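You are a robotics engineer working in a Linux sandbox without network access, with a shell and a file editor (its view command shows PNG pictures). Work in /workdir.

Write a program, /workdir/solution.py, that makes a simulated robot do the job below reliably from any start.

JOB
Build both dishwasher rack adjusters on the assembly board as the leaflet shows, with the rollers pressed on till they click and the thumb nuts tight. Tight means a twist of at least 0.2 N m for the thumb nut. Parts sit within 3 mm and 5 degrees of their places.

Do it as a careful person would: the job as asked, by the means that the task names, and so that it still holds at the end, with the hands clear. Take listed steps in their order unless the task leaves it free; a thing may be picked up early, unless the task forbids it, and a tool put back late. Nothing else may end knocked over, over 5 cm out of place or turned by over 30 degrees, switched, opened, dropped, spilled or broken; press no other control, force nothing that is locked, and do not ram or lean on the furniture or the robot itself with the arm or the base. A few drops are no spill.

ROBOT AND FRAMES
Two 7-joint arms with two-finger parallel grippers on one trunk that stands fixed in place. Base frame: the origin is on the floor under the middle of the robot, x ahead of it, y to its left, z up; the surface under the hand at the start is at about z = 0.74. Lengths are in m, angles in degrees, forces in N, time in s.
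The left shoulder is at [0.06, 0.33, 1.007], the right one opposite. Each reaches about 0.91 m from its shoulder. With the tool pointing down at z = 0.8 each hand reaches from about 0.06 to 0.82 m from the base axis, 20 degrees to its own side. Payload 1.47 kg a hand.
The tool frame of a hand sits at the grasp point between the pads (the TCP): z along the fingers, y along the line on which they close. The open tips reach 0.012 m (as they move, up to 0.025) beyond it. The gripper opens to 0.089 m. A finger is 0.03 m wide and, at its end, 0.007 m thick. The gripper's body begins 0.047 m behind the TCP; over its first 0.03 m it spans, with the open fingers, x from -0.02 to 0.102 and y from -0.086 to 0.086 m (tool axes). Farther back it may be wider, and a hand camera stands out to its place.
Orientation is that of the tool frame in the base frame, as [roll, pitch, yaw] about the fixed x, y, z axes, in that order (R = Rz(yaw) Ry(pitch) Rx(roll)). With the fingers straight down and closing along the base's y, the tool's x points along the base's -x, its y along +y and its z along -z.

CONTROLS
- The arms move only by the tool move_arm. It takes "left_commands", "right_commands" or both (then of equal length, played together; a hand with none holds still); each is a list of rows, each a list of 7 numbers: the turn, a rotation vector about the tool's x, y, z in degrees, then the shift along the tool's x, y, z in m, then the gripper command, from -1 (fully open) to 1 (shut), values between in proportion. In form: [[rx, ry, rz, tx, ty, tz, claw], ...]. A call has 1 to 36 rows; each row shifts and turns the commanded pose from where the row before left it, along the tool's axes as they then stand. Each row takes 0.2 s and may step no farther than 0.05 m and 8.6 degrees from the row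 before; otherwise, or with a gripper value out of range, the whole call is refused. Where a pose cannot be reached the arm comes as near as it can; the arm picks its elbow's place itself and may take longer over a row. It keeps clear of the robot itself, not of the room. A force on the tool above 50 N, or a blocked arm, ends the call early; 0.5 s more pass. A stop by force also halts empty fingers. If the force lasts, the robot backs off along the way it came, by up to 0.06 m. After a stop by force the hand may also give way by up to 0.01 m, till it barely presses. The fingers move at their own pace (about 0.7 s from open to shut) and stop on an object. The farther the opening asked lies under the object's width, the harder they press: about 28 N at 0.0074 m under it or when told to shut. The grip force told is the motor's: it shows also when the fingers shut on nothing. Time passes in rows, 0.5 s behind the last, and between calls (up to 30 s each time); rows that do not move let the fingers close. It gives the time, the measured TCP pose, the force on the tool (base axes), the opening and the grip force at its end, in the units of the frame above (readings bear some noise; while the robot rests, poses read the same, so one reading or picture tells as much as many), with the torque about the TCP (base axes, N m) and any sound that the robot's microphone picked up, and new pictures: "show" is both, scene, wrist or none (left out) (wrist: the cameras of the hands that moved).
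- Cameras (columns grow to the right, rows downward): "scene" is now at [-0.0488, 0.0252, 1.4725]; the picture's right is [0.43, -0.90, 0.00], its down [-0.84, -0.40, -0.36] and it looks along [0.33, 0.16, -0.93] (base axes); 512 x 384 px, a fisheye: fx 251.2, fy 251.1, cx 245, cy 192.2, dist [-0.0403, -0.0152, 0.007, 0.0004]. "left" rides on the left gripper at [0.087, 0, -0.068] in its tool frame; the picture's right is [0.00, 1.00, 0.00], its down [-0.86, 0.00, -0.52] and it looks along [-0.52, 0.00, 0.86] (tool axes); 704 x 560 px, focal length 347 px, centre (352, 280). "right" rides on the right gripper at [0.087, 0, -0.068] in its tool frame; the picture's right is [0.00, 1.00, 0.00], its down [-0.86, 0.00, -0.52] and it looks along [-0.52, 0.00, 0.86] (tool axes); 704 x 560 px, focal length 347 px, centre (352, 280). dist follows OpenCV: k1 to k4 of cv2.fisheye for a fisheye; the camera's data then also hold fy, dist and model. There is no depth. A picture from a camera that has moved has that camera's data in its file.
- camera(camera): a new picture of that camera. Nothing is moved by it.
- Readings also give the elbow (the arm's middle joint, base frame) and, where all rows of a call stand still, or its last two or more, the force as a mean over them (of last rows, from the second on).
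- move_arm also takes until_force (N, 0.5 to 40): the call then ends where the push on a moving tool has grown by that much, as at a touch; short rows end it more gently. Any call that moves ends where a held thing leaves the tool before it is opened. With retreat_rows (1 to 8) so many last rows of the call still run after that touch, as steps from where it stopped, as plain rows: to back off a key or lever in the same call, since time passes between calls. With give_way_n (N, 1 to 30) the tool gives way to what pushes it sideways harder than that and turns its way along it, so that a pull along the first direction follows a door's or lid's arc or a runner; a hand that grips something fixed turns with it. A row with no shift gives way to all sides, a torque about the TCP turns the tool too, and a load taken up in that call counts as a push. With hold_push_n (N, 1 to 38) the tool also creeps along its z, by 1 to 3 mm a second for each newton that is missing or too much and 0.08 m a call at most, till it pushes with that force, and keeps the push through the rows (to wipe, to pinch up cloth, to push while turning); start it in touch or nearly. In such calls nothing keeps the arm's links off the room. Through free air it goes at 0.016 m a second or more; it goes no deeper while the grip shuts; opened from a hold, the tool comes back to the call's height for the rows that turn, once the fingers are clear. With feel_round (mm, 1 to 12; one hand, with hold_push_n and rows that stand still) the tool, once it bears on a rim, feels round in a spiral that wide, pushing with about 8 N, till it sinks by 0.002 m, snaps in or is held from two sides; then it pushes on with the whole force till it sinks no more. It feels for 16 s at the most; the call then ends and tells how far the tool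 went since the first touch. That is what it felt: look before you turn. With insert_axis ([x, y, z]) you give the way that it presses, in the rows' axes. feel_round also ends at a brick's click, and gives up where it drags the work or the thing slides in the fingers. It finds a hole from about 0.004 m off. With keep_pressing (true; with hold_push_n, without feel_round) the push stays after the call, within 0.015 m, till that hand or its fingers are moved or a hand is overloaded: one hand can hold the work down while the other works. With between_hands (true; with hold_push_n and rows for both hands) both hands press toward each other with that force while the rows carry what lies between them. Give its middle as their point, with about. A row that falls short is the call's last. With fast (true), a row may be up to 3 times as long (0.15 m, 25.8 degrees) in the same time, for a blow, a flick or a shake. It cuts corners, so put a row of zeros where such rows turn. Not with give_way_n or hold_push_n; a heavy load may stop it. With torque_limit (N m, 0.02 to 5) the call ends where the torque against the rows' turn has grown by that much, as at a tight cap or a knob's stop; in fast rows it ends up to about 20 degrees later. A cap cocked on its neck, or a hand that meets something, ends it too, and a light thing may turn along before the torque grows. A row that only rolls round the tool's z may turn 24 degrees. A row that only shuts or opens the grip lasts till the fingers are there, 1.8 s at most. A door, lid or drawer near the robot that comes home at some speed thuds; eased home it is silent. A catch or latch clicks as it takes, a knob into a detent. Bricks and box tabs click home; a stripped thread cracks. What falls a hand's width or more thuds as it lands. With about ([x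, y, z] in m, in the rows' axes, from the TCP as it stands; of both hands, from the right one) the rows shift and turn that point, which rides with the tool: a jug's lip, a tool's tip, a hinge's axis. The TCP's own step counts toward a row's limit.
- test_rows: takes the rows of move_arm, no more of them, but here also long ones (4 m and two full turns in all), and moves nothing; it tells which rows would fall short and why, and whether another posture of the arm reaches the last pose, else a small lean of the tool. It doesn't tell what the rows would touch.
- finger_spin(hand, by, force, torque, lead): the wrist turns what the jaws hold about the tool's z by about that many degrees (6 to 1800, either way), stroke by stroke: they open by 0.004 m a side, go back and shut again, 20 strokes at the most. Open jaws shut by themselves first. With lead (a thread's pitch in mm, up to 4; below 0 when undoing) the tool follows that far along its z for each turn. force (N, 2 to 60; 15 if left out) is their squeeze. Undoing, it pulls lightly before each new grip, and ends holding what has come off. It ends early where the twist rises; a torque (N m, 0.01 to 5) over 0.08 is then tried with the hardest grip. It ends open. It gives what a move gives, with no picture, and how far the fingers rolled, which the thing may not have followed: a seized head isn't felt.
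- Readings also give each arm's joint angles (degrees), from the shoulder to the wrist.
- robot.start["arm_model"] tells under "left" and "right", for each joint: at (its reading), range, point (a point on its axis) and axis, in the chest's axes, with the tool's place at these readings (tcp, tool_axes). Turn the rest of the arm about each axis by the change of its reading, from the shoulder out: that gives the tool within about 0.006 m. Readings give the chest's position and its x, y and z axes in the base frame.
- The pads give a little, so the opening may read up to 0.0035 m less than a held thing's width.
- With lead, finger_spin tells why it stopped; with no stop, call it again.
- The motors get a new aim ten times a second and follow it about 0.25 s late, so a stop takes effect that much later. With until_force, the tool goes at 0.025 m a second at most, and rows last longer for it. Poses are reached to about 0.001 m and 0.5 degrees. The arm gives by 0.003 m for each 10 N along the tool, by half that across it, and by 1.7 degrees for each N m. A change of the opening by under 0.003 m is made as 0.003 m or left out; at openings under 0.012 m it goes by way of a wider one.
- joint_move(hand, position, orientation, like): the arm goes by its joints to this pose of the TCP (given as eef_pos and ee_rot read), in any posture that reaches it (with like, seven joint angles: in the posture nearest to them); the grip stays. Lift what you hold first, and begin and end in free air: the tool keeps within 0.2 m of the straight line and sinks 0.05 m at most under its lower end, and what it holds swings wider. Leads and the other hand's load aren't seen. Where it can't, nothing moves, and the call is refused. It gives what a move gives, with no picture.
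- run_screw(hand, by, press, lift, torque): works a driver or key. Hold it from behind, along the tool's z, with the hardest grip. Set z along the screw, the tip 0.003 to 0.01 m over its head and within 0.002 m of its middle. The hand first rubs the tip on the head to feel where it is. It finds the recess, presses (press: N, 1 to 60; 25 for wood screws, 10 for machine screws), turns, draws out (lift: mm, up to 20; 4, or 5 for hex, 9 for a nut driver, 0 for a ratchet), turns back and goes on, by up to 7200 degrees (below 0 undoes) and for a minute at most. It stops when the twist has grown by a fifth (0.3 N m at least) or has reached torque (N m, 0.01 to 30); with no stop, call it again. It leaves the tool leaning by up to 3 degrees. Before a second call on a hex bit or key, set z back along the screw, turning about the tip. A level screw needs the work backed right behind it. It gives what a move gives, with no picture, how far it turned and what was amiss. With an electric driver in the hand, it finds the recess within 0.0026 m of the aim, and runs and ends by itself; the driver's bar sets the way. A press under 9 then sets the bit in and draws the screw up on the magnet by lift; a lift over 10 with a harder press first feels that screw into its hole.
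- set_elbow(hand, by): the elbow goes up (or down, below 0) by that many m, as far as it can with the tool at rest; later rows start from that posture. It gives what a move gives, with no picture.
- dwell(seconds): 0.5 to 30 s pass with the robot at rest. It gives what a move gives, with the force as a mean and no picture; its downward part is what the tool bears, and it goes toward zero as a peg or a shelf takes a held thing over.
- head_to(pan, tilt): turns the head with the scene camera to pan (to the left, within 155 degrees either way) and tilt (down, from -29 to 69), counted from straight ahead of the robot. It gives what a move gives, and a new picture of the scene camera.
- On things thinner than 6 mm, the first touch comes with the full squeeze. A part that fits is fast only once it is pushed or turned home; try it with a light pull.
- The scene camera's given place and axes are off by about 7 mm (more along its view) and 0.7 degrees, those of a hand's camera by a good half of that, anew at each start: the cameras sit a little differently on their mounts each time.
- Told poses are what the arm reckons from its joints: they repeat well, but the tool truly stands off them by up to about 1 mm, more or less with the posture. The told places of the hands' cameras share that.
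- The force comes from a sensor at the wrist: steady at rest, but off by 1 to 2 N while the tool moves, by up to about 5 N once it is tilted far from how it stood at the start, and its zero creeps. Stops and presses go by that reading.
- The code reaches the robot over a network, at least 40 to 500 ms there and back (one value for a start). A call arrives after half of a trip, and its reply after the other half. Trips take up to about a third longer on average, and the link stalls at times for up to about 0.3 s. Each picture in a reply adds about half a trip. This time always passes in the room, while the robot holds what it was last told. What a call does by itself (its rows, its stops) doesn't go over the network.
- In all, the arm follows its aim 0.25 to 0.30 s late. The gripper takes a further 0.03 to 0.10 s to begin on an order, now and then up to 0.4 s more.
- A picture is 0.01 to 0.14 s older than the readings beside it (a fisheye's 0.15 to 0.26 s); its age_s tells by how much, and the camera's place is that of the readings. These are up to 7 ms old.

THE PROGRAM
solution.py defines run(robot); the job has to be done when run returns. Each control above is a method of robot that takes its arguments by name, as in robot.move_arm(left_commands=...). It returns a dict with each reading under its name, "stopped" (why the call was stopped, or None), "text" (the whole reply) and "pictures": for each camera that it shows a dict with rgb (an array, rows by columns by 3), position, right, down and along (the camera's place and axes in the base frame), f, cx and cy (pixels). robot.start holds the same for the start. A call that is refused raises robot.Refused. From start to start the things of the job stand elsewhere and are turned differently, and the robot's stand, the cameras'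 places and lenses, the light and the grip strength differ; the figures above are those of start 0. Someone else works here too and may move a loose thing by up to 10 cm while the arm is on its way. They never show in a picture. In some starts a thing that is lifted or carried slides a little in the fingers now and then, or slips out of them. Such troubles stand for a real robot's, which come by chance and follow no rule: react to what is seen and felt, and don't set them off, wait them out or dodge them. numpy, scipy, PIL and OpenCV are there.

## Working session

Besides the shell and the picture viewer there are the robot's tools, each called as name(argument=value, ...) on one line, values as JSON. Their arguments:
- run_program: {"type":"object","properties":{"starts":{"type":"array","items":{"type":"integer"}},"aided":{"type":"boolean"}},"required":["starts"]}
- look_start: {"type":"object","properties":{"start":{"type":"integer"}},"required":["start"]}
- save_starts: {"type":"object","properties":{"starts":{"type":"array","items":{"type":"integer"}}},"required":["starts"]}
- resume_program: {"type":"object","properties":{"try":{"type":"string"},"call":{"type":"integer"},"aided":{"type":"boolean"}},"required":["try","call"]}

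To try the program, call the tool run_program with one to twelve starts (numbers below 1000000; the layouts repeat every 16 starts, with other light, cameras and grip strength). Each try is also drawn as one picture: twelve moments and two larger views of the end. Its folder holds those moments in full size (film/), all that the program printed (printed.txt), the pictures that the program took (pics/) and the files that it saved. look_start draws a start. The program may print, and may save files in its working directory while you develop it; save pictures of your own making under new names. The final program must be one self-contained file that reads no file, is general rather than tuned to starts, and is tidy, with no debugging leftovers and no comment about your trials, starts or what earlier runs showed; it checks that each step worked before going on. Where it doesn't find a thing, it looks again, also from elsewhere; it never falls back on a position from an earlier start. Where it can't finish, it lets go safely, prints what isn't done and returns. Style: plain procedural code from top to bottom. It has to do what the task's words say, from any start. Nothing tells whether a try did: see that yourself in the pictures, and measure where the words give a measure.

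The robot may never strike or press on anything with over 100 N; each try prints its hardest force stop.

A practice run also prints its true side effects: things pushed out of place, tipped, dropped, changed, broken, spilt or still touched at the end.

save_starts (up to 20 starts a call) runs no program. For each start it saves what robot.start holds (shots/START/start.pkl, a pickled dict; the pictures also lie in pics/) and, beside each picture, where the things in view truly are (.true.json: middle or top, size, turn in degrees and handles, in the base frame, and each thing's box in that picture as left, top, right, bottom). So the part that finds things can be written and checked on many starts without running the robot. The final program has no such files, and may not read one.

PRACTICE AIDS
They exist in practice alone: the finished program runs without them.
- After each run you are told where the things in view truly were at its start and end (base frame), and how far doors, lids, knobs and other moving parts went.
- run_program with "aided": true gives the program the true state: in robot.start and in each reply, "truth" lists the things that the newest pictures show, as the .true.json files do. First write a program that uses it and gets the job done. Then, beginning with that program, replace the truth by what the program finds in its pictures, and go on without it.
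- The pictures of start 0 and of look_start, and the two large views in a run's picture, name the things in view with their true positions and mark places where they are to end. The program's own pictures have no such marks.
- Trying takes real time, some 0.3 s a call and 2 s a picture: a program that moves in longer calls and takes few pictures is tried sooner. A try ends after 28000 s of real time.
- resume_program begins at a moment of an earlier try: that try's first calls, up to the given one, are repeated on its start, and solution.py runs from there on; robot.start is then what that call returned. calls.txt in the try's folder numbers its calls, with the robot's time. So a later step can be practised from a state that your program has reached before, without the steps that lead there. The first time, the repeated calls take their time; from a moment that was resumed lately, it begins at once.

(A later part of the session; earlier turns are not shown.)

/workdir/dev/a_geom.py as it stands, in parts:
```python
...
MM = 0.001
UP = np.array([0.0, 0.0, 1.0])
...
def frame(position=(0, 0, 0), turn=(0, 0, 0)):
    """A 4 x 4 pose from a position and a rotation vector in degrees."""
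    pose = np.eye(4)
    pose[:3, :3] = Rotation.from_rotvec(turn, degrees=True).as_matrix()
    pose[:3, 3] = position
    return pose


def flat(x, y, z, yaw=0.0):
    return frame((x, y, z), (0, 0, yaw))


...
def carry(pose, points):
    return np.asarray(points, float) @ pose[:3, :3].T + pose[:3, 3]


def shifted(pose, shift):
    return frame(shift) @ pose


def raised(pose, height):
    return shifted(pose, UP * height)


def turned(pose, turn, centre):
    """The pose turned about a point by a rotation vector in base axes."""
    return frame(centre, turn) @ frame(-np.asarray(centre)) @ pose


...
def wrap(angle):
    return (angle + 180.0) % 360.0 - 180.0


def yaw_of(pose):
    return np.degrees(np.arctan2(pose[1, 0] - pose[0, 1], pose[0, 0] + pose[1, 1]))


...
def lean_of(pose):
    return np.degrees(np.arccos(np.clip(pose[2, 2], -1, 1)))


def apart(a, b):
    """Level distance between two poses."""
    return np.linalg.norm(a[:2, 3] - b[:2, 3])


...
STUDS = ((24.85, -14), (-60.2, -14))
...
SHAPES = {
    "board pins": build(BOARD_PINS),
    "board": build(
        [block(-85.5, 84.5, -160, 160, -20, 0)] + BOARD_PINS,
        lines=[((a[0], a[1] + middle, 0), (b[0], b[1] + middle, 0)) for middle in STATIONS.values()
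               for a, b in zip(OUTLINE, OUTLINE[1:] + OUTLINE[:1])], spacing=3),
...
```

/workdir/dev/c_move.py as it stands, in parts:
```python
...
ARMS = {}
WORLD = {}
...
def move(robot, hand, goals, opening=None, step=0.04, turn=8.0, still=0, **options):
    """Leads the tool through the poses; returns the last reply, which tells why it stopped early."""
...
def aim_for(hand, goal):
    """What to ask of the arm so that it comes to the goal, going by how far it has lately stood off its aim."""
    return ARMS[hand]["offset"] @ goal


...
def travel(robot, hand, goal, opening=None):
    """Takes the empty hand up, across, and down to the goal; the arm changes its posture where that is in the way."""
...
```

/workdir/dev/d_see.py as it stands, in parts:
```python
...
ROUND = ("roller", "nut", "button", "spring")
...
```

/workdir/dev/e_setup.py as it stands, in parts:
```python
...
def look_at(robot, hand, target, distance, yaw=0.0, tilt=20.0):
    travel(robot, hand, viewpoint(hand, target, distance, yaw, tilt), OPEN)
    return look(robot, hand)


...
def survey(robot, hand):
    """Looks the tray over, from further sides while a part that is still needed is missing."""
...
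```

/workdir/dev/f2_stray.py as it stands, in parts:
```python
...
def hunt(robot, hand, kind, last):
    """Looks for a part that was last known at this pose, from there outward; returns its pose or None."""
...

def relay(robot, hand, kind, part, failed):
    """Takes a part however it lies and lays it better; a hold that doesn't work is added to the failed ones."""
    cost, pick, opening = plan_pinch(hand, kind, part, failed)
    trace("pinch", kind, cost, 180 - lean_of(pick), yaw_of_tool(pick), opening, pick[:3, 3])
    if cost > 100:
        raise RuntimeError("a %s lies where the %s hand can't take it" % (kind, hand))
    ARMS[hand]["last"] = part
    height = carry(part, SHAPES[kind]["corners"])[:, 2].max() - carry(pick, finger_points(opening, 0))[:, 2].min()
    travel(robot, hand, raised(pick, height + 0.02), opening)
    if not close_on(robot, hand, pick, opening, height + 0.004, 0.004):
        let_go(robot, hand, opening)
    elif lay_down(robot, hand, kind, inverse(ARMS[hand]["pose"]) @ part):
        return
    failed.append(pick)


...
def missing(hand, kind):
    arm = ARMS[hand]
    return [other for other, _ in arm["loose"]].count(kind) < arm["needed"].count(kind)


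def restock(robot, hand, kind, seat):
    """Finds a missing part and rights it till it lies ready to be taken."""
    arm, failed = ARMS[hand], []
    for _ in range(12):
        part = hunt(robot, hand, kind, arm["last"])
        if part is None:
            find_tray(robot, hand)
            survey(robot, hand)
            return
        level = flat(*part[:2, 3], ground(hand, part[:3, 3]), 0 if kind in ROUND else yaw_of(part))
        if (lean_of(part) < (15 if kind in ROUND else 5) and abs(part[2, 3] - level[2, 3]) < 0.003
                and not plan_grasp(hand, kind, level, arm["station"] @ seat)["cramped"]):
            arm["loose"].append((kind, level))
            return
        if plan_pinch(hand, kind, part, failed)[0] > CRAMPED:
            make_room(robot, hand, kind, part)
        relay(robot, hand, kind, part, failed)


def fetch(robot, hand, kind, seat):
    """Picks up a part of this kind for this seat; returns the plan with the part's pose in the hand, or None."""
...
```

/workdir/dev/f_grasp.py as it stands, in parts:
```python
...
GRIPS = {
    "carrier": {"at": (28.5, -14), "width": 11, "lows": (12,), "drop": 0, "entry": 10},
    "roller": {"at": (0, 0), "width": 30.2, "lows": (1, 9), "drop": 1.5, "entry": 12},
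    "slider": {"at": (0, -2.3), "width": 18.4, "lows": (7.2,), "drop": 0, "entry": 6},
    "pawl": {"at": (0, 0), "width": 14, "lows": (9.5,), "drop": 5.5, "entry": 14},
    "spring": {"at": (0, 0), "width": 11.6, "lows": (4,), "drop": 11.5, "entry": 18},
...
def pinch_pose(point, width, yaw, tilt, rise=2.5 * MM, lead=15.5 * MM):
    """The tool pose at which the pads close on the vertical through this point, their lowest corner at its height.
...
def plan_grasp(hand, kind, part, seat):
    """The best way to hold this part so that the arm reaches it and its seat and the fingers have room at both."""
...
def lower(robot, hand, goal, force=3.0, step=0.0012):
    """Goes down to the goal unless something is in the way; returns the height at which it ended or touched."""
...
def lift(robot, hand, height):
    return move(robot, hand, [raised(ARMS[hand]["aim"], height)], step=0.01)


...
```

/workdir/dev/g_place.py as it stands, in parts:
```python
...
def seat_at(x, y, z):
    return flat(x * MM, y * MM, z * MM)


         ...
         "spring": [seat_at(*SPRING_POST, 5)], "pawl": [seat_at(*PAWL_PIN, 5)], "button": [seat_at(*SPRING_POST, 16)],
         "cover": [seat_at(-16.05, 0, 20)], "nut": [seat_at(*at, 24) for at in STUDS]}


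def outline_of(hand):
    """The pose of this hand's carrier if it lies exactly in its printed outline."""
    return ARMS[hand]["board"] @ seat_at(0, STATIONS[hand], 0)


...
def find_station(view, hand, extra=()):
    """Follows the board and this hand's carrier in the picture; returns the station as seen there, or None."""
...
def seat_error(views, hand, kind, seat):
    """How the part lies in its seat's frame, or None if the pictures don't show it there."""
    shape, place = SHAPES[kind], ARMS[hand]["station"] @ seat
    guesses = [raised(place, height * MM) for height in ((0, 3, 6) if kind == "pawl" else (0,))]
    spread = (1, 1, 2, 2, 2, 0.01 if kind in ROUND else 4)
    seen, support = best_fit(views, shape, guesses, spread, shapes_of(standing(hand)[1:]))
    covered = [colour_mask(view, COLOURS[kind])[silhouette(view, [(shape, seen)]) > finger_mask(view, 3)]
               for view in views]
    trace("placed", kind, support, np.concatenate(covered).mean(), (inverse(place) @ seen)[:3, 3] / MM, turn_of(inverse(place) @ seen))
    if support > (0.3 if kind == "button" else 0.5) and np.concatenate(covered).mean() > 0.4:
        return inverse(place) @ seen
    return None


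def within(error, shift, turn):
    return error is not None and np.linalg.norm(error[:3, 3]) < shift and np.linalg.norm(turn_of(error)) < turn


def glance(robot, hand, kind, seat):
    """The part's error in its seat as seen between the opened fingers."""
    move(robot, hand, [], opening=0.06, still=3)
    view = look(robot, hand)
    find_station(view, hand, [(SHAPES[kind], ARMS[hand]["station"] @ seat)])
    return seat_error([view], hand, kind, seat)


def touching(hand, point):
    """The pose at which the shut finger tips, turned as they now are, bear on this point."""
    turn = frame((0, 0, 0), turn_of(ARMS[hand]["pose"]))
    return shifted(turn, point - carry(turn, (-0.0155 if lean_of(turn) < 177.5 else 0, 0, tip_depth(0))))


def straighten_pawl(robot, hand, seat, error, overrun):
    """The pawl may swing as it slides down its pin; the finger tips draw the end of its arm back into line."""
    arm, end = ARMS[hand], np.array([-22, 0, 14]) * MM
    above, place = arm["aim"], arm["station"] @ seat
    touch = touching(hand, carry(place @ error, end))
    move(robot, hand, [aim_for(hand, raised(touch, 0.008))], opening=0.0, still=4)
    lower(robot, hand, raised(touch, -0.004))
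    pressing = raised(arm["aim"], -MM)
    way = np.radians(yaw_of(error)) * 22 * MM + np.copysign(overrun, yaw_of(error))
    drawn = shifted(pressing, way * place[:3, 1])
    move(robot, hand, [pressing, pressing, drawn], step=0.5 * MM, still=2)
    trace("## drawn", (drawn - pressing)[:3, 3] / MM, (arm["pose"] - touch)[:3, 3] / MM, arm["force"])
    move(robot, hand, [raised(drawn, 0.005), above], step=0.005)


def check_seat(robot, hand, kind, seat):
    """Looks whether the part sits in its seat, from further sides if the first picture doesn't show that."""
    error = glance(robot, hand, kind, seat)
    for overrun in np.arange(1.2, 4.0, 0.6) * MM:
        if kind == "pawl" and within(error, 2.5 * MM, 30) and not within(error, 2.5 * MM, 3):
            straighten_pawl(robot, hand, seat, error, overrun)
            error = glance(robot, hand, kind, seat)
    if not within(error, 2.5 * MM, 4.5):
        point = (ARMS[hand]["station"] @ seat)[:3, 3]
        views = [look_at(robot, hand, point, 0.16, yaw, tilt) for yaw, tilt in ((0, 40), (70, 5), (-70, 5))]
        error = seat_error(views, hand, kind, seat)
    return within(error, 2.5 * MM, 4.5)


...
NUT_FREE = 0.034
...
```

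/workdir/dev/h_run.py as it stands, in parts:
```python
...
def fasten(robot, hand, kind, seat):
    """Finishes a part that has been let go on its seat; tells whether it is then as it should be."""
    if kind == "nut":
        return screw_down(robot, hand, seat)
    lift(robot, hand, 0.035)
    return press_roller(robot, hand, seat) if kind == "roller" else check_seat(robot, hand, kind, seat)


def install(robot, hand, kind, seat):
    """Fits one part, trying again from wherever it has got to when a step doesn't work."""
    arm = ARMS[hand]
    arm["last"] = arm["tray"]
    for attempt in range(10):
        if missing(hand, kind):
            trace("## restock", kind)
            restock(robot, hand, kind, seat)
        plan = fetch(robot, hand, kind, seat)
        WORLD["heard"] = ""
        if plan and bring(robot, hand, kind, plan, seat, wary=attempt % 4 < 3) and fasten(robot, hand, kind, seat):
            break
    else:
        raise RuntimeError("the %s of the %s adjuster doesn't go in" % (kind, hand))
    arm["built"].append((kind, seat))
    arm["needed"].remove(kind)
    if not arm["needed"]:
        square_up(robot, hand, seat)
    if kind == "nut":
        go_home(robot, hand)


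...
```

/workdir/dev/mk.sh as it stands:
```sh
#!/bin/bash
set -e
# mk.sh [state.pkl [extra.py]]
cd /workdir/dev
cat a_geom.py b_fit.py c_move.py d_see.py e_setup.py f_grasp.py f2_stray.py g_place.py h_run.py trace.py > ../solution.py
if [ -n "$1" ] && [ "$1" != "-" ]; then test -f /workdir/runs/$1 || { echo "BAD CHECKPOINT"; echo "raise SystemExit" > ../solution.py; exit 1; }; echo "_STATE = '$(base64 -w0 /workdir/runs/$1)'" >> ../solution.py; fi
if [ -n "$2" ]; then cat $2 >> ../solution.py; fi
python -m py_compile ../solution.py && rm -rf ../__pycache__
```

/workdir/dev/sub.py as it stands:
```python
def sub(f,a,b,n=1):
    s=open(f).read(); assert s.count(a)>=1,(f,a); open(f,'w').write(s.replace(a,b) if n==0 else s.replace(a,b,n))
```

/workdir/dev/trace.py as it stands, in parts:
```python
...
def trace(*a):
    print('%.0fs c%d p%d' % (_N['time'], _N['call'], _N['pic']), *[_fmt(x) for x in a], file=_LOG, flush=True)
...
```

run_program(starts=[28,65,69])

```text
start 28: the program ran to its end; ended at 691 s after 383 calls; force stops 0; side effects: none; picture: runs/029_start28/film.png
truly, at the start (base frame, m): assembly board middle [0.692, 0.014, 0.755], turned -90.0 degrees; adjuster carrier middle [0.741, 0.335, 0.762], turned -90.0 degrees; toothed slider middle [0.7, 0.41, 0.751], turned -90.0 degrees; ratchet pawl middle [0.725, 0.254, 0.751], turned -90.0 degrees; button spring middle [0.671, 0.25, 0.749], turned -90.0 degrees; adjuster button middle [0.623, 0.25, 0.752], turned -90.0 degrees; adjuster cover middle [0.587, 0.345, 0.752], turned -90.0 degrees; adjuster carrier middle [0.736, -0.296, 0.762], turned -90.0 degrees; toothed slider middle [0.696, -0.22, 0.751], turned -90.0 degrees; ratchet pawl middle [0.72, -0.376, 0.751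], turned -90.0 degrees; button spring middle [0.666, -0.38, 0.749], turned -90.0 degrees; adjuster button middle [0.618, -0.38, 0.752], turned -90.0 degrees; adjuster cover middle [0.582, -0.284, 0.752], turned -90.0 degrees; rail roller middle [0.62, 0.414, 0.752], turned -90.0 degrees; thumb nut middle [0.576, 0.243, 0.756], turned -90.0 degrees; rail roller middle [0.555, 0.413, 0.752], turned -90.0 degrees
truly, at the end (base frame, m): assembly board middle [0.695, 0.015, 0.755], turned -91.0 degrees; adjuster carrier middle [0.697, 0.093, 0.778], turned -91.0 degrees; toothed slider middle [0.689, 0.107, 0.775], turned -91.0 degrees; ratchet pawl middle [0.671, 0.297, 0.751], turned -59.0 degrees; button spring middle [0.662, 0.081, 0.77], turned -78.0 degrees; adjuster button middle [0.623, 0.25, 0.752], turned -90.0 degrees; adjuster cover middle [0.587, 0.345, 0.752], turned -90.0 degrees; adjuster carrier middle [0.736, -0.296, 0.762], turned -90.0 degrees; toothed slider middle [0.696, -0.22, 0.751], turned -90.0 degrees; ratchet pawl middle [0.72, -0.376, 0.751], turned -90.0 degrees; button spring middle [0.666, -0.38, 0.749], turned -90.0 degrees; adjuster button middle [0.618, -0.38, 0.752], turned -90.0 degrees; adjuster cover middle [0.582, -0.284, 0.752], turned -90.0 degrees; rail roller middle [0.62, 0.414, 0.752], turned -90.0 degrees; thumb nut middle [0.576, 0.243, 0.756], turned -90.0 degrees; rail roller middle [0.555, 0.413, 0.752], turned -90.0 degrees
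Stopped: no pawl for the left adjuster is to be found
Not done: left carrier, right carrier, left roller, left roller, right roller, right roller, left slider, left spring, left pawl, left button, left cover, left nut, left nut, right slider, right pawl, right spring, right button, right cover, right nut, right nut

start 65: the program ran to its end; ended at 691 s after 377 calls; force stops 0; side effects: none; picture: runs/029_start65/film.png
truly, at the start (base frame, m): assembly board middle [0.727, -0.092, 0.755], turned -90.0 degrees; adjuster carrier middle [0.771, 0.218, 0.762], turned -90.0 degrees; toothed slider middle [0.731, 0.294, 0.751], turned -90.0 degrees; ratchet pawl middle [0.755, 0.137, 0.751], turned -90.0 degrees; button spring middle [0.701, 0.134, 0.749], turned -90.0 degrees; adjuster button middle [0.653, 0.134, 0.752], turned -90.0 degrees; adjuster cover middle [0.617, 0.23, 0.752], turned -90.0 degrees; adjuster carrier middle [0.771, -0.402, 0.762], turned -90.0 degrees; toothed slider middle [0.731, -0.326, 0.751], turned -90.0 degrees; ratchet pawl middle [0.755, -0.482, 0.751], turned -90.0 degrees; button spring middle [0.701, -0.486, 0.749], turned -90.0 degrees; adjuster button middle [0.653, -0.486, 0.752], turned -90.0 degrees; adjuster cover middle [0.617, -0.39, 0.752], turned -90.0 degrees; rail roller middle [0.651, 0.298, 0.752], turned -90.0 degrees; thumb nut middle [0.606, 0.128, 0.756], turned -90.0 degrees; rail roller middle [0.586, 0.298, 0.752], turned -90.0 degrees
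truly, at the end (base frame, m): assembly board middle [0.727, -0.092, 0.755], turned -90.0 degrees; adjuster carrier middle [0.727, -0.013, 0.778], turned -90.0 degrees; toothed slider middle [0.716, 0.0, 0.772], turned -90.0 degrees; ratchet pawl middle [0.728, -0.019, 0.772], turned -93.0 degrees; button spring middle [0.692, -0.026, 0.77], turned -80.0 degrees; adjuster button middle [0.653, 0.134, 0.752], turned -90.0 degrees; adjuster cover middle [0.617, 0.23, 0.752], turned -90.0 degrees; adjuster carrier middle [0.771, -0.402, 0.762], turned -90.0 degrees; toothed slider middle [0.731, -0.326, 0.751], turned -90.0 degrees; button spring middle [0.701, -0.486, 0.749], turned -90.0 degrees; adjuster button middle [0.653, -0.486, 0.752], turned -90.0 degrees; adjuster cover middle [0.617, -0.39, 0.752], turned -90.0 degrees; rail roller middle [0.651, 0.298, 0.752], turned -90.0 degrees; thumb nut middle [0.606, 0.128, 0.756], turned -90.0 degrees; rail roller middle [0.586, 0.298, 0.752], turned -90.0 degrees; thumb nut middle [0.569, 0.162, 0.756], turned -90.0 degrees
Stopped: no pawl for the left adjuster is to be found
Not done: left carrier, right carrier, left roller, left roller, right roller, right roller, left slider, left spring, left pawl, left button, left cover, left nut, left nut, right slider, right pawl, right spring, right button, right cover, right nut, right nut

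start 69: the program ran to its end; ended at 767 s after 374 calls; force stops 0; side effects: none; picture: runs/029_start69/film.png
truly, at the start (base frame, m): assembly board middle [0.727, -0.021, 0.755], turned -90.0 degrees; adjuster carrier middle [0.771, 0.288, 0.762], turned -90.0 degrees; toothed slider middle [0.731, 0.364, 0.751], turned -90.0 degrees; ratchet pawl middle [0.755, 0.208, 0.751], turned -90.0 degrees; button spring middle [0.701, 0.204, 0.749], turned -90.0 degrees; adjuster button middle [0.653, 0.204, 0.752], turned -90.0 degrees; adjuster cover middle [0.617, 0.3, 0.752], turned -90.0 degrees; adjuster carrier middle [0.771, -0.331, 0.762], turned -90.0 degrees; toothed slider middle [0.731, -0.255, 0.751], turned -90.0 degrees; ratchet pawl middle [0.755, -0.412, 0.751], turned -90.0 degrees; adjuster button middle [0.653, -0.415, 0.752], turned -90.0 degrees; adjuster cover middle [0.617, -0.319, 0.752], turned -90.0 degrees; rail roller middle [0.651, 0.368, 0.752], turned -90.0 degrees; thumb nut middle [0.606, 0.198, 0.756], turned -90.0 degrees; rail roller middle [0.586, 0.368, 0.752], turned -90.0 degrees; thumb nut middle [0.569, 0.232, 0.756], turned -90.0 degrees
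truly, at the end (base frame, m): assembly board middle [0.727, -0.021, 0.755], turned -90.0 degrees; adjuster carrier middle [0.727, 0.055, 0.778], turned -89.0 degrees; toothed slider middle [0.714, 0.067, 0.772], turned -88.0 degrees; ratchet pawl middle [0.728, 0.049, 0.772], turned -89.0 degrees; button spring middle [0.692, 0.041, 0.77], turned -79.0 degrees; adjuster button middle [0.653, 0.204, 0.752], turned -90.0 degrees; adjuster cover middle [0.617, 0.3, 0.752], turned -90.0 degrees; adjuster carrier middle [0.771, -0.331, 0.762], turned -90.0 degrees; toothed slider middle [0.731, -0.255, 0.751], turned -90.0 degrees; button spring middle [0.701, -0.415, 0.749], turned -90.0 degrees; adjuster button middle [0.653, -0.415, 0.752], turned -90.0 degrees; adjuster cover middle [0.617, -0.319, 0.752], turned -90.0 degrees; rail roller middle [0.651, 0.368, 0.752], turned -90.0 degrees; thumb nut middle [0.606, 0.198, 0.756], turned -90.0 degrees; rail roller middle [0.586, 0.368, 0.752], turned -90.0 degrees; thumb nut middle [0.569, 0.232, 0.756], turned -90.0 degrees
Stopped: no pawl for the left adjuster is to be found
Not done: left carrier, right carrier, left roller, left roller, right roller, right roller, left slider, left spring, left pawl, left button, left cover, left nut, left nut, right slider, right pawl, right spring, right button, right cover, right nut, right nut
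```

```bash
cd /workdir/runs; for s in 28 65 69; do echo == $s; sed -n '/begin left pawl/,$p' 029_start$s/trace.txt | grep -v "steer\|candidate\|  board\|  station\|!!" | cut -c1-190 | head -42; done
```

```text
== 28
181s c113 p30 === begin left pawl
181s c113 p30 plan pawl 2.318 False 9.5 10 -5.151 -5.748 0.024 0.02
186s c116 p31 seen pawl [-0.06 0.10 0.00] 0.02231
190s c119 p31 lower False [0.08 0.91 0.30] [0.60 -0.10 -0.30] []
191s c120 p31 shut 0.014 28.2 [0.61 -0.52 -0.39] [-23.8, 57.7, 44.6, 79.5, -47.7, 51.1, 26.3]
191s c121 p32 gripped 0.8616 [-0.17 -0.33 -0.00] [0.01 -0.00 -0.58]
191s c121 p32 ## push
197s c124 p32 hauled pawl 0.014 [0.48 -0.49 -0.45]
197s c125 p33   held pawl 0.8616 0.8302 0.06404 [0.09 -0.06 -0.02]
202s c128 p33 lower True [0.74 -0.81 8.45] [0.30 -0.20 0.00] []
207s c131 p33 lower False [-0.36 0.29 -0.05] [0.40 -0.40 -0.10] []
207s c131 p33 down pawl [-0.36 0.29 5.45] [0.40 -0.40 -0.10]
214s c136 p34 placed pawl 0.8692 0.7805 [0.01 -0.14 5.69] [-4.87 2.35 10.72]
229s c145 p37 placed pawl 0.8823 0.9341 [-0.59 -0.17 4.81] [-5.86 2.10 11.57]
229s c145 p37 ## restock pawl
234s c148 p38 examining [0.6882 0.0840 0.7609]
248s c156 p41 examined pawl 3 1.88 [0.6895 0.0835 0.7779] [0.6992 0.0821 0.7707] 7.46 11.69
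248s c156 p41 pinch pawl 3.868 8.538e-07 11.5 0.03977 [0.6907 0.0865 0.8075]
263s c161 p41 lower False [0.33 -0.16 0.27] [0.20 0.10 0.10] []
264s c162 p41 shut 0 22.9 [-0.17 -0.51 1.74] [-4.7, 61.3, 47.2, 64.5, -43.0, 70.5, 51.5]
271s c167 p42 examining [0.6874 0.0850 0.7609]
285s c175 p45 examined pawl 3 1.871 [0.6888 0.0842 0.7779] [0.6987 0.0833 0.7709] 7.036 13.82
285s c175 p45 pinch pawl 5.983 40 13.69 0.03976 [0.6811 0.0851 0.8115]
300s c180 p45 lower False [0.24 0.18 0.16] [1.20 -1.80 -1.20] []
301s c181 p45 shut 0 21.3 [1.35 -2.23 -1.18] [-8.8, 45.3, 42.8, 100.6, -93.7, 45.7, 103.5]
308s c186 p46 examining [0.6871 0.0874 0.7609]
322s c194 p49 examined pawl 3 1.749 [0.6884 0.0866 0.7739] [0.6984 0.0848 0.7659] 0.663 2.371
322s c194 p49 pinch pawl 22.71 30 -87.63 0.03386 [0.6901 0.0936 0.8018]
337s c200 p49 lower True [-0.08 -0.17 4.73] [-1.90 -1.40 1.30] []
345s c206 p50 examining [0.6885 0.0852 0.7609]
359s c214 p53 examined pawl 3 1.741 [0.6895 0.0847 0.7739] [0.6994 0.0830 0.7660] 0.6686 4.433
359s c214 p53 pinch pawl 25.76 40 -85.57 0.04377 [0.6905 0.0966 0.7975]
373s c219 p53 lower True [0.34 -0.00 14.08] [-1.10 -1.70 0.80] []
381s c225 p54 examining [0.6884 0.0847 0.7609]
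395s c233 p57 examined pawl 3 1.754 [0.6894 0.0842 0.7739] [0.6993 0.0825 0.7656] 0.9717 4.53
395s c233 p57 pinch pawl 26.17 0 -85.47 0.03772 [0.6911 0.0859 0.7970]
417s c243 p58 examining [0.6859 0.0845 0.7609]
431s c251 p61 examined pawl 3 1.751 [0.6871 0.0838 0.7749] [0.6971 0.0823 0.7659] 0.7447 4.654
431s c251 p61 pinch pawl 25.71 10 94.66 0.03376 [0.6891 0.0837 0.8016]
447s c256 p61 lower True [0.39 0.03 9.10] [0.10 0.80 0.20] []
456s c262 p62 examining [0.6873 0.0840 0.7609]
470s c270 p65 examined pawl 3 1.747 [0.6882 0.0837 0.7739] [0.6978 0.0824 0.7651] 1.329 5.13
== 65
187s c110 p30 === begin left pawl
187s c110 p30 plan pawl 13.16 False 9.5 20 -6.485 -6.102 0.024 0.02
192s c113 p31 seen pawl [-0.05 0.42 0.00] 0.469
196s c116 p31 lower False [0.20 -0.46 -0.22] [-0.9000 0.3000 0.9000] []
197s c117 p31 shut 0.0139 23.7 [-0.90 0.24 1.18] [-8.8, 59.5, 37.6, 74.7, -52.7, 41.6, 38.3]
197s c118 p32 gripped 0.5132 [-0.15 1.20 0.00] [-0.00 0.00 2.38]
197s c118 p32 ## push
202s c121 p32 hauled pawl 0.0139 [-0.8200 0.2300 0.8500]
202s c122 p33   held pawl 0.5132 0.7105 0.03381 [-0.00 0.08 0.04]
207s c124 p33 lower False [-0.23 0.36 0.19] [-1.10 0.00 1.20] []
207s c124 p33 down pawl [-0.23 0.36 5.69] [-1.10 0.00 1.20]
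213s c129 p34 placed pawl 0.5493 0.6204 [-0.79 0.14 4.79] [-4.11 0.34 0.96]
231s c138 p37 placed pawl 0.5364 0.6748 [-0.51 -0.20 4.25] [-5.01 0.00 -2.04]
231s c138 p37 ## restock pawl
237s c141 p38 examining [0.7226 -0.0223 0.7608]
252s c149 p41 examined pawl 3 1.643 [0.7248 -0.0232 0.7788] [0.7346 -0.0235 0.7698] 6.997 14.95
252s c149 p41 pinch pawl 6.263 40 14.86 0.03979 [0.7169 -0.0220 0.8102]
266s c154 p41 lower False [0.40 0.31 0.64] [-2.20 0.80 1.90] []
268s c155 p41 shut 0 17.2 [-2.07 0.89 2.06] [17.1, 54.9, 26.2, 74.7, -75.7, 48.0, 94.8]
274s c160 p42 examining [0.7229 -0.0194 0.7608]
289s c168 p45 examined pawl 3 1.596 [0.7241 -0.0201 0.7758] [0.7339 -0.0219 0.7647] 2.323 -3.281
289s c168 p45 pinch pawl 24.16 40 -93.29 0.03784 [0.7268 -0.0077 0.7982]
303s c173 p45 lower True [0.08 0.65 12.11] [0.00 2.20 0.90] []
311s c179 p46 examining [0.7228 -0.0225 0.7608]
326s c187 p49 examined pawl 3 1.574 [0.7243 -0.0231 0.7748] [0.7341 -0.0247 0.7646] 2.017 -2.314
326s c187 p49 pinch pawl 26.99 40 -92.33 0.03796 [0.7267 -0.0105 0.7999]
341s c193 p49 lower True [-0.61 0.09 9.92] [-0.60 0.50 -0.40] []
349s c199 p50 examining [0.7233 -0.0218 0.7608]
364s c207 p53 examined pawl 3 1.549 [0.7244 -0.0227 0.7748] [0.7341 -0.0244 0.7642] 1.823 -2.384
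364s c207 p53 pinch pawl 28.27 20 -2.391 0.03872 [0.7256 -0.0191 0.8036]
378s c212 p53 lower True [0.61 -0.48 2.69] [-1.10 0.20 1.80] []
381s c214 p53 shut 0 20.2 [-1.06 0.37 1.82] [15.9, 58.5, 23.6, 63.9, -39.5, 47.1, 47.8]
387s c219 p54 examining [0.7238 -0.0215 0.7608]
401s c227 p57 examined pawl 3 1.62 [0.7248 -0.0224 0.7758] [0.7349 -0.0242 0.7647] 2.228 -2.404
401s c227 p57 pinch pawl 30.16 40 -92.42 0.03797 [0.7275 -0.0099 0.8000]
416s c233 p57 lower True [-0.06 1.24 11.43] [-0.30 2.70 0.70] []
425s c239 p58 examining [0.7238 -0.0225 0.7608]
440s c247 p61 examined pawl 3 1.519 [0.7249 -0.0235 0.7758] [0.7349 -0.0253 0.7645] 1.823 -2.09
440s c247 p61 pinch pawl 30.76 20 -2.104 0.03856 [0.7263 -0.0199 0.8035]
454s c252 p61 lower True [0.04 -0.25 2.86] [-0.70 0.00 1.80] []
456s c254 p61 shut 0 18.8 [-1.05 0.67 1.96] [22.7, 56.8, 11.7, 64.1, -26.9, 44.3, 42.7]
463s c259 p62 examining [0.7234 -0.0233 0.7608]
== 69
202s c106 p30 === begin left pawl
202s c106 p30 plan pawl 2.903 False 9.5 10 -5.734 -6.06 0.024 0.02
208s c109 p31 seen pawl [-0.15 0.35 0.00] -0.1766
213s c112 p31 lower False [0.31 0.65 0.18] [-0.10 0.10 0.10] []
214s c113 p31 shut 0.014 27.7 [-0.18 0.11 0.66] [-13.5, 64.8, 43.5, 63.8, -47.8, 57.6, 25.2]
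214s c114 p32 gripped 0.7436 [-0.29 -0.20 0.00] [0.0062 -0.0042 -0.7251]
214s c114 p32 ## push
221s c117 p32 hauled pawl 0.014 [0.08 -0.08 0.20]
221s c118 p33   held pawl 0.7436 0.7516 0.1457 [0.05 -0.07 0.03]
226s c120 p33 lower True [-0.24 -0.14 6.49] [-0.40 0.10 0.10] []
231s c123 p33 lower False [0.0632 -0.1414 -0.7109] [-0.10 -0.30 0.60] []
231s c123 p33 down pawl [0.06 -0.14 4.79] [-0.10 -0.30 0.60]
239s c128 p34 placed pawl 0.7761 0.713 [-0.74 0.15 4.40] [-2.78 3.31 6.82]
257s c137 p37 placed pawl 0.8868 0.9039 [-0.55 -0.39 4.51] [-5.37 2.56 9.68]
257s c137 p37 ## restock pawl
263s c140 p38 examining [0.7232 0.0472 0.7602]
280s c148 p41 examined pawl 3 1.835 [0.7251 0.0465 0.7772] [0.7345 0.0450 0.7693] 7.087 9.217
280s c148 p41 pinch pawl 4.364 10 9.024 0.03965 [0.7231 0.0492 0.8086]
296s c153 p41 lower False [0.02 -0.05 0.08] [0.00 0.10 0.00] []
297s c154 p41 shut 0.0217 26.8 [-0.35 0.33 0.33] [2.5, 62.4, 41.7, 60.7, -47.4, 63.2, 53.2]
297s c154 p41 release pawl 0.2844 13.53 13.53 -1.641e-15 [10.00 -0.00 8.55]
299s c155 p41 hauled pawl 0 [-0.10 -0.20 0.10]
306s c160 p42 examining [0.7230 0.0506 0.7602]
323s c168 p45 examined pawl 3 1.672 [0.7246 0.0494 0.7742] [0.7342 0.0468 0.7646] 1.331 -5.578
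323s c168 p45 pinch pawl 22.96 40 -95.59 0.04396 [0.7277 0.0615 0.7979]
339s c174 p45 lower True [3.24 2.08 14.07] [-2.00 0.60 0.80] []
349s c180 p46 examining [0.7226 0.0469 0.7602]
366s c188 p49 examined pawl 3 1.704 [0.7241 0.0465 0.7742] [0.7339 0.0441 0.7647] 1.006 -3.821
366s c188 p49 pinch pawl 27.13 40 -93.83 0.03787 [0.7269 0.0587 0.7983]
383s c194 p49 lower True [-0.29 0.61 7.83] [-3.70 1.40 0.80] []
394s c200 p50 examining [0.7242 0.0466 0.7602]
410s c208 p53 examined pawl 3 1.645 [0.7256 0.0458 0.7742] [0.7351 0.0438 0.7647] 1.049 -3.691
410s c208 p53 pinch pawl 30.36 40 -3.696 0.0385 [0.7184 0.0500 0.8024]
427s c213 p53 lower True [0.41 -0.25 4.99] [-0.70 -0.40 1.90] []
434s c219 p54 examining [0.7243 0.0468 0.7602]
451s c227 p57 examined pawl 3 1.621 [0.7255 0.0459 0.7742] [0.7350 0.0440 0.7646] 1.181 -3.516
451s c227 p57 pinch pawl 30.68 40 -93.52 0.0378 [0.7280 0.0585 0.8002]
467s c233 p57 lower True [-1.86 -1.99 7.30] [-3.50 1.50 1.20] []
477s c239 p58 examining [0.7240 0.0459 0.7602]
493s c247 p61 examined pawl 3 1.614 [0.7253 0.0452 0.7742] [0.7347 0.0432 0.7647] 0.3378 -2.805
493s c247 p61 pinch pawl 31.35 10 -2.805 0.03833 [0.7239 0.0489 0.8008]
509s c252 p61 lower True [0.21 0.42 4.40] [0.00 -0.20 0.40] []
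```

```bash
cd /workdir/dev; python - <<'E'
from sub import sub
sub('g_place.py','''    guesses = [raised(place, height * MM) for height in ((0, 3, 6) if kind == "pawl" else (0,))]
''','''    riding = [place @ frame((0, 0, 0.005), turn) for turn in ((0, 0, 0), (-5, 2, 10))]
    guesses = [place] + riding * (kind == "pawl")
''')
sub('g_place.py','''    move(robot, hand, [], opening=0.06, still=3)
''','''    move(robot, hand, [], opening=WIDE, still=3)
''')
sub('g_place.py','''def outline_of(hand):''','''WIDE = 0.06


def outline_of(hand):''')
sub('g_place.py','''"nut": [seat_at(*at, 24) for at in STUDS]}


WIDE''','''"nut": [seat_at(*at, 24) for at in STUDS]}
WIDE''')
sub('g_place.py','''def straighten_pawl(''','''def unhook_pawl(robot, hand, seat):
    """One pad, in line with the sides of the hub and the arm's end, pushes a pawl that rides on its stop off it."""
    arm = ARMS[hand]
    above, side = arm["aim"], arm["station"] @ seat @ flat(0, 0, 0, -7.5)
    point = carry(side, (-0.02, WIDE / 2 - 0.007, 0.008))
    pushed = pinch_pose(point, WIDE, yaw_of(side), 180 - lean_of(above))
    beside = shifted(pushed, -0.01 * side[:3, 1])
    move(robot, hand, [aim_for(hand, raised(beside, 0.015))], opening=WIDE, still=1)
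    if lower(robot, hand, beside) < 0.004:
        move(robot, hand, [aim_for(hand, pushed)], step=MM, still=3, until_force=6)
        trace("## unhooked", (arm["pose"] - pushed)[:3, 3] / MM, arm["force"])
    move(robot, hand, [aim_for(hand, beside), aim_for(hand, raised(beside, 0.02)), above], step=0.005)


def straighten_pawl(''')
sub('g_place.py','''        if kind == "pawl" and within(error, 2.5 * MM, 30) and not within(error, 2.5 * MM, 3):
            straighten_pawl(robot, hand, seat, error, overrun)
            error = glance(robot, hand, kind, seat)
''','''        if kind != "pawl" or error is None or within(error, 2.5 * MM, 3):
            break
        if error[2, 3] > 2 * MM:
            unhook_pawl(robot, hand, seat)
        else:
            straighten_pawl(robot, hand, seat, error, overrun)
        error = glance(robot, hand, kind, seat)
''')
sub('f2_stray.py','''def restock(robot, hand, kind, seat):
    """Finds a missing part and rights it till it lies ready to be taken."""
''','''def on_seat(kind, part, place):
    """Whether the part is in its place, or on its pin and only still to be pushed or screwed home."""
    slack = (GRIPS[kind]["entry"] if kind in ("pawl", "roller", "nut") else 2.5) * MM
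    return (apart(part, place) < 3 * MM and abs(part[2, 3] - place[2, 3]) < slack and lean_of(part) < 12
            and (kind in ROUND or abs(wrap(yaw_of(part) - yaw_of(place))) < 25))


def restock(robot, hand, kind, seat):
    """Finds a missing part and rights it till it lies ready to be taken; tells whether it is on its seat instead."""
''')
sub('f2_stray.py','''            survey(robot, hand)
            return
        level =''','''            survey(robot, hand)
            break
        if on_seat(kind, part, arm["station"] @ seat):
            return True
        level =''')
sub('f2_stray.py','''            arm["loose"].append((kind, level))
            return
''','''            arm["loose"].append((kind, level))
            break
''')
sub('f2_stray.py','''        relay(robot, hand, kind, part, failed)

''','''        relay(robot, hand, kind, part, failed)
    return False

''')
sub('h_run.py','''        if missing(hand, kind):
            trace("## restock", kind)
            restock(robot, hand, kind, seat)
        plan = fetch(robot, hand, kind, seat)
        WORLD["heard"] = ""
        if plan and bring(robot, hand, kind, plan, seat, wary=attempt % 4 < 3) and fasten(robot, hand, kind, seat):
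            break
''','''        trace("## restock", kind) if missing(hand, kind) else None
        placed = missing(hand, kind) and restock(robot, hand, kind, seat)
        if placed:
            trace("## on seat", kind)
            place = arm["station"] @ seat
            travel(robot, hand, raised(plan_grasp(hand, kind, place, place)["place"], 0.02), NUT_FREE)
        else:
            plan = fetch(robot, hand, kind, seat)
            placed = plan and bring(robot, hand, kind, plan, seat, wary=attempt % 4 < 3)
        if placed and fasten(robot, hand, kind, seat):
            break
''')
sub('h_run.py','''    arm["last"] = arm["tray"]
''','''    arm["last"], WORLD["heard"] = arm["tray"], ""
''')
E
cat > xpawl2.py <<'E'
_bring = bring
_ONCE = set()
def bring(robot, hand, kind, plan, seat, wary):
    key = (hand, kind)
    if key in _ONCE:
        return _bring(robot, hand, kind, plan, seat, wary)
    _ONCE.add(key)
    _set = set_opening
    def so(robot, hand, opening):
        arm = ARMS[hand]
        move(robot, hand, [raised(arm['aim'], 0.0035), raised(turned(arm['aim'], UP * 8, (arm['station'] @ seat)[:3, 3]), 0.0035)], turn=2, still=2)
        return _set(robot, hand, opening)
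    if kind == 'pawl':
        globals()['set_opening'] = so; trace('## push')
    ok = _bring(robot, hand, kind, plan, seat, wary)
    globals()['set_opening'] = _set
    if ok and hand == 'left':
        trace('## pretend lost', kind)
        lift(robot, hand, 0.035)
        return False
    return ok
E
./mk.sh - xpawl2.py; grep -n "heard" ?_*.py
```

```text
c_move.py:47:    WORLD["heard"] += str(reply.get("heard", ""))
g_place.py:221:        if "snap" not in WORLD["heard"]:
g_place.py:223:    trace("pressed", WORLD["heard"], (arm["pose"][:3, 3] - touch[:3, 3]) / MM, arm["force"])
g_place.py:225:    return "snap" in WORLD["heard"]
h_run.py:6:    WORLD.update(desk=0.74, middle=0.0, heard="")
h_run.py:39:    arm["last"], WORLD["heard"] = arm["tray"], ""
```

run_program(starts=[28,65,69])

```text
start 28: the program ran to its end; ended at 738 s after 414 calls; force stops 0; side effects: none; picture: runs/030_start28/film.png
truly, at the start (base frame, m): assembly board middle [0.692, 0.014, 0.755], turned -90.0 degrees; adjuster carrier middle [0.741, 0.335, 0.762], turned -90.0 degrees; toothed slider middle [0.7, 0.41, 0.751], turned -90.0 degrees; ratchet pawl middle [0.725, 0.254, 0.751], turned -90.0 degrees; button spring middle [0.671, 0.25, 0.749], turned -90.0 degrees; adjuster button middle [0.623, 0.25, 0.752], turned -90.0 degrees; adjuster cover middle [0.587, 0.345, 0.752], turned -90.0 degrees; adjuster carrier middle [0.736, -0.296, 0.762], turned -90.0 degrees; toothed slider middle [0.696, -0.22, 0.751], turned -90.0 degrees; ratchet pawl middle [0.72, -0.376, 0.751], turned -90.0 degrees; button spring middle [0.666, -0.38, 0.749], turned -90.0 degrees; adjuster button middle [0.618, -0.38, 0.752], turned -90.0 degrees; adjuster cover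 middle [0.582, -0.284, 0.752], turned -90.0 degrees; rail roller middle [0.62, 0.414, 0.752], turned -90.0 degrees; thumb nut middle [0.576, 0.243, 0.756], turned -90.0 degrees; rail roller middle [0.555, 0.413, 0.752], turned -90.0 degrees
truly, at the end (base frame, m): assembly board middle [0.692, 0.014, 0.755], turned -90.0 degrees; adjuster carrier middle [0.692, 0.094, 0.778], turned -91.0 degrees; toothed slider middle [0.68, 0.107, 0.772], turned -91.0 degrees; ratchet pawl middle [0.725, 0.254, 0.751], turned -90.0 degrees; adjuster button middle [0.623, 0.25, 0.752], turned -90.0 degrees; adjuster cover middle [0.587, 0.345, 0.752], turned -90.0 degrees; adjuster carrier middle [0.692, -0.063, 0.778], turned -90.0 degrees; toothed slider middle [0.696, -0.22, 0.751], turned -90.0 degrees; ratchet pawl middle [0.72, -0.376, 0.751], turned -90.0 degrees; button spring middle [0.666, -0.38, 0.749], turned -90.0 degrees; adjuster button middle [0.618, -0.38, 0.752], turned -90.0 degrees; adjuster cover middle [0.582, -0.284, 0.752], turned -90.0 degrees; rail roller middle [0.744, 0.143, 0.774], turned -119.0 degrees; thumb nut middle [0.576, 0.243, 0.756], turned -90.0 degrees; thumb nut middle [0.524, 0.285, 0.756], turned -142.0 degrees; thumb nut middle [0.571, -0.386, 0.756], turned -90.0 degrees
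Stopped: no spring for the left adjuster is to be found
Not done: left spring, left pawl, left button, left cover, left nut, left nut, right slider, right pawl, right spring, right button, right cover, right nut, right nut

start 65: the program ran to its end; ended at 714 s after 385 calls; force stops 0; side effects: none; picture: runs/030_start65/film.png
truly, at the start (base frame, m): assembly board middle [0.727, -0.092, 0.755], turned -90.0 degrees; adjuster carrier middle [0.771, 0.218, 0.762], turned -90.0 degrees; toothed slider middle [0.731, 0.294, 0.751], turned -90.0 degrees; ratchet pawl middle [0.755, 0.137, 0.751], turned -90.0 degrees; button spring middle [0.701, 0.134, 0.749], turned -90.0 degrees; adjuster button middle [0.653, 0.134, 0.752], turned -90.0 degrees; adjuster cover middle [0.617, 0.23, 0.752], turned -90.0 degrees; adjuster carrier middle [0.771, -0.402, 0.762], turned -90.0 degrees; toothed slider middle [0.731, -0.326, 0.751], turned -90.0 degrees; ratchet pawl middle [0.755, -0.482, 0.751], turned -90.0 degrees; button spring middle [0.701, -0.486, 0.749], turned -90.0 degrees; adjuster button middle [0.653, -0.486, 0.752], turned -90.0 degrees; adjuster cover middle [0.617, -0.39, 0.752], turned -90.0 degrees; rail roller middle [0.651, 0.298, 0.752], turned -90.0 degrees; thumb nut middle [0.606, 0.128, 0.756], turned -90.0 degrees; rail roller middle [0.586, 0.298, 0.752], turned -90.0 degrees
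truly, at the end (base frame, m): assembly board middle [0.727, -0.092, 0.755], turned -90.0 degrees; adjuster carrier middle [0.727, -0.012, 0.778], turned -92.0 degrees; toothed slider middle [0.716, 0.001, 0.772], turned -91.0 degrees; button spring middle [0.69, -0.024, 0.77], turned -50.0 degrees; adjuster button middle [0.653, 0.134, 0.752], turned -90.0 degrees; adjuster cover middle [0.617, 0.23, 0.752], turned -90.0 degrees; adjuster carrier middle [0.727, -0.17, 0.778], turned -89.0 degrees; toothed slider middle [0.731, -0.326, 0.751], turned -90.0 degrees; button spring middle [0.701, -0.486, 0.749], turned -90.0 degrees; adjuster button middle [0.653, -0.486, 0.752], turned -90.0 degrees; adjuster cover middle [0.617, -0.39, 0.752], turned -90.0 degrees; rail roller middle [0.779, 0.037, 0.774], turned -111.0 degrees; thumb nut middle [0.606, 0.128, 0.756], turned -90.0 degrees; rail roller middle [0.777, -0.063, 0.774], turned -81.0 degrees; thumb nut middle [0.569, 0.162, 0.756], turned -90.0 degrees; rail roller middle [0.777, -0.119, 0.774], turned -50.0 degrees
Stopped: a spring lies where the left hand can't take it
Not done: left spring, left pawl, left button, left cover, left nut, left nut, right slider, right pawl, right spring, right button, right cover, right nut, right nut

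start 69: the program ran to its end; ended at 776 s after 375 calls; force stops 0; side effects: none; picture: runs/030_start69/film.png
truly, at the start (base frame, m): assembly board middle [0.727, -0.021, 0.755], turned -90.0 degrees; adjuster carrier middle [0.771, 0.288, 0.762], turned -90.0 degrees; toothed slider middle [0.731, 0.364, 0.751], turned -90.0 degrees; ratchet pawl middle [0.755, 0.208, 0.751], turned -90.0 degrees; button spring middle [0.701, 0.204, 0.749], turned -90.0 degrees; adjuster button middle [0.653, 0.204, 0.752], turned -90.0 degrees; adjuster cover middle [0.617, 0.3, 0.752], turned -90.0 degrees; adjuster carrier middle [0.771, -0.331, 0.762], turned -90.0 degrees; toothed slider middle [0.731, -0.255, 0.751], turned -90.0 degrees; ratchet pawl middle [0.755, -0.412, 0.751], turned -90.0 degrees; adjuster button middle [0.653, -0.415, 0.752], turned -90.0 degrees; adjuster cover middle [0.617, -0.319, 0.752], turned -90.0 degrees; rail roller middle [0.651, 0.368, 0.752], turned -90.0 degrees; thumb nut middle [0.606, 0.198, 0.756], turned -90.0 degrees; rail roller middle [0.586, 0.368, 0.752], turned -90.0 degrees; thumb nut middle [0.569, 0.232, 0.756], turned -90.0 degrees
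truly, at the end (base frame, m): assembly board middle [0.727, -0.021, 0.755], turned -90.0 degrees; adjuster carrier middle [0.727, 0.057, 0.778], turned -90.0 degrees; toothed slider middle [0.715, 0.07, 0.772], turned -90.0 degrees; ratchet pawl middle [0.755, 0.208, 0.751], turned -90.0 degrees; adjuster button middle [0.653, 0.204, 0.752], turned -90.0 degrees; adjuster cover middle [0.617, 0.3, 0.752], turned -90.0 degrees; adjuster carrier middle [0.727, -0.099, 0.778], turned -91.0 degrees; toothed slider middle [0.731, -0.255, 0.751], turned -90.0 degrees; button spring middle [0.701, -0.415, 0.749], turned -90.0 degrees; adjuster button middle [0.653, -0.415, 0.752], turned -90.0 degrees; adjuster cover middle [0.617, -0.319, 0.752], turned -90.0 degrees; rail roller middle [0.778, 0.107, 0.774], turned -110.0 degrees; thumb nut middle [0.606, 0.198, 0.756], turned -90.0 degrees; thumb nut middle [0.569, 0.232, 0.756], turned -90.0 degrees; thumb nut middle [0.603, -0.439, 0.756], turned -147.0 degrees; thumb nut middle [0.569, -0.387, 0.756], turned -90.0 degrees
Stopped: no spring for the left adjuster is to be found
Not done: left spring, left pawl, left button, left cover, left nut, left nut, right slider, right pawl, right spring, right button, right cover, right nut, right nut
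```

```bash
cd /workdir/runs; for s in 28 65 69; do echo == $s; grep "## \|examined" 030_start$s/trace.txt | cut -c1-150 | head -24; done
```

```text
== 28
126s c74 p21 ## pretend lost carrier
127s c75 p21 ## restock carrier
145s c86 p25 examined carrier 3 1.799 [0.7073 0.0929 0.7454] [0.6911 0.0933 0.7610] 0.2889 0.07614
145s c86 p25 ## on seat carrier
230s c128 p33 ## pretend lost roller
232s c129 p33 ## restock roller
250s c140 p37 examined roller 3 1.878 [0.7413 0.1427 0.7794] [0.7419 0.1426 0.7682] 0.7329 -14.9
250s c140 p37 ## on seat roller
398s c225 p49 ## pretend lost slider
399s c226 p49 ## restock slider
417s c237 p53 examined slider 3 1.76 [0.6797 0.1075 0.7724] [0.6788 0.1012 0.7727] 90.52 179.7
471s c262 p57 examined slider 3 1.85 [0.6783 0.3281 0.7464] [0.6769 0.3279 0.7441] 0.7515 74.96
531s c300 p64 ## pretend lost spring
533s c301 p64 ## restock spring
608s c345 p80 examined spring 2 0.5492 [0.6414 0.5044 0.7504] [0.6419 0.5101 0.7483] 107.1 -86.82
701s c396 p98 examined spring 2 0.7152 [0.6913 0.5181 0.7834] [0.6915 0.5144 0.7842] 100.2 79.84
734s c413 p106 ## stopped Traceback (most recent call last):
== 65
120s c67 p21 ## pretend lost carrier
122s c68 p21 ## restock carrier
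140s c79 p25 examined carrier 3 1.179 [0.7344 -0.0221 0.7525] [0.7290 -0.0118 0.7587] 6.443 -0.9836
140s c79 p25 ## on seat carrier
184s c94 p28 ## not in carrier 0 False
186s c96 p28 ## restock carrier
207s c108 p32 examined carrier 3 1.689 [0.7947 -0.4032 0.7455] [0.7774 -0.4022 0.7444] 0.1258 -2.597
276s c141 p39 ## pretend lost roller
278s c142 p39 ## restock roller
296s c153 p43 examined roller 3 1.051 [0.7761 0.0368 0.7855] [0.7780 0.0437 0.7785] 65.24 -116.1
347s c178 p47 examined roller 3 1.931 [0.7093 0.2218 0.7555] [0.7096 0.2222 0.7437] 0.3706 151.3
390s c201 p51 ## restock roller
408s c212 p55 examined roller 3 1.916 [0.7795 0.1748 0.7545] [0.7797 0.1752 0.7432] 0.6388 11.5
550s c295 p67 ## pretend lost slider
552s c296 p67 ## restock slider
570s c307 p71 examined slider 3 1.663 [0.7148 0.0016 0.7735] [0.7136 -0.0042 0.7717] 89.73 -179.8
622s c332 p75 examined slider 3 1.817 [0.7101 0.2234 0.7465] [0.7088 0.2231 0.7436] 0.8585 74.57
688s c372 p82 ## pretend lost spring
690s c373 p82 ## restock spring
708s c384 p86 examined spring 2 1.087 [0.7674 -0.0990 0.7865] [0.7704 -0.0967 0.7654] 91.51 -84.98
708s c384 p86 ## stopped Traceback (most recent call last):
== 69
136s c67 p21 ## pretend lost carrier
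138s c68 p21 ## restock carrier
159s c79 p25 examined carrier 3 1.761 [0.7447 0.0552 0.7454] [0.7264 0.0561 0.7600] 0.1896 -0.1833
159s c79 p25 ## on seat carrier
250s c118 p33 ## pretend lost roller
251s c119 p33 ## restock roller
273s c130 p37 examined roller 3 1.92 [0.7775 0.1059 0.7764] [0.7772 0.1059 0.7674] 0.8019 -59.75
273s c130 p37 ## on seat roller
446s c216 p49 ## pretend lost slider
448s c217 p49 ## restock slider
470s c228 p53 examined slider 3 1.756 [0.7151 0.0686 0.7714] [0.7140 0.0764 0.7715] 89.62 0.9425
532s c253 p57 examined slider 3 1.835 [0.7106 0.2791 0.7454] [0.7094 0.2789 0.7431] 0.8659 74.87
596s c288 p64 ## pretend lost spring
598s c289 p64 ## restock spring
620s c300 p68 examined spring 3 0.9172 [0.7619 -0.0511 0.7574] [0.7693 -0.0488 0.7695] 115.8 154.2
772s c374 p97 ## stopped Traceback (most recent call last):
```

```bash
cd /workdir/dev; python - <<'E'
from sub import sub
import re
s=open('f2_stray.py').read()
a=s.index('def on_seat('); b=s.index('def restock(')
s=s[:a]+s[b:]
open('f2_stray.py','w').write(s)
sub('f2_stray.py','''        if on_seat(kind, part, arm["station"] @ seat):
            return True
''','')
sub('f2_stray.py','''    for _ in range(12):
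        part = hunt(''','''    for _ in range(12):
        if apart(arm["last"], arm["station"] @ seat) < 0.04 and on_seat(robot, hand, kind, seat):
            return True
        part = hunt(''')
sub('g_place.py','''riding * (kind == "pawl")''','''riding * (kind in RIDERS)''')
sub('g_place.py','''WIDE = 0.06
''','''RIDERS = ("pawl", "roller", "nut")  # These may rest high on their pins and still be brought home from there.
WIDE = 0.06
''')
sub('g_place.py','''def touching(''','''def inspect(robot, hand, kind, seat):
    """The part's error in its seat as seen from three sides."""
    point = (ARMS[hand]["station"] @ seat)[:3, 3]
    views = [look_at(robot, hand, point, 0.16, yaw, tilt) for yaw, tilt in ((0, 40), (70, 5), (-70, 5))]
    find_station(views[0], hand, [(SHAPES[kind], ARMS[hand]["station"] @ seat)])
    return seat_error(views, hand, kind, seat)


def on_seat(robot, hand, kind, seat):
    return within(inspect(robot, hand, kind, seat), *((8 * MM, 20) if kind in RIDERS else SEATED))


def touching(''')
sub('g_place.py','''    if not within(error, 2.5 * MM, 4.5):
        point = (ARMS[hand]["station"] @ seat)[:3, 3]
        views = [look_at(robot, hand, point, 0.16, yaw, tilt) for yaw, tilt in ((0, 40), (70, 5), (-70, 5))]
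        error = seat_error(views, hand, kind, seat)
    return within(error, 2.5 * MM, 4.5)
''','''    return within(error, *SEATED) or within(inspect(robot, hand, kind, seat), *SEATED)
''')
sub('g_place.py','''WIDE = 0.06
''','''SEATED = (2.5 * MM, 4.5)
WIDE = 0.06
''')
E
cat >> xpawl2.py <<'E'
_install = install
def install(robot, hand, kind, seat):
    if hand == 'right':
        trace('## absent test', kind, on_seat(robot, hand, kind, seat))
    _install(robot, hand, kind, seat)
E
./mk.sh - xpawl2.py
```

```text
(no output)
```

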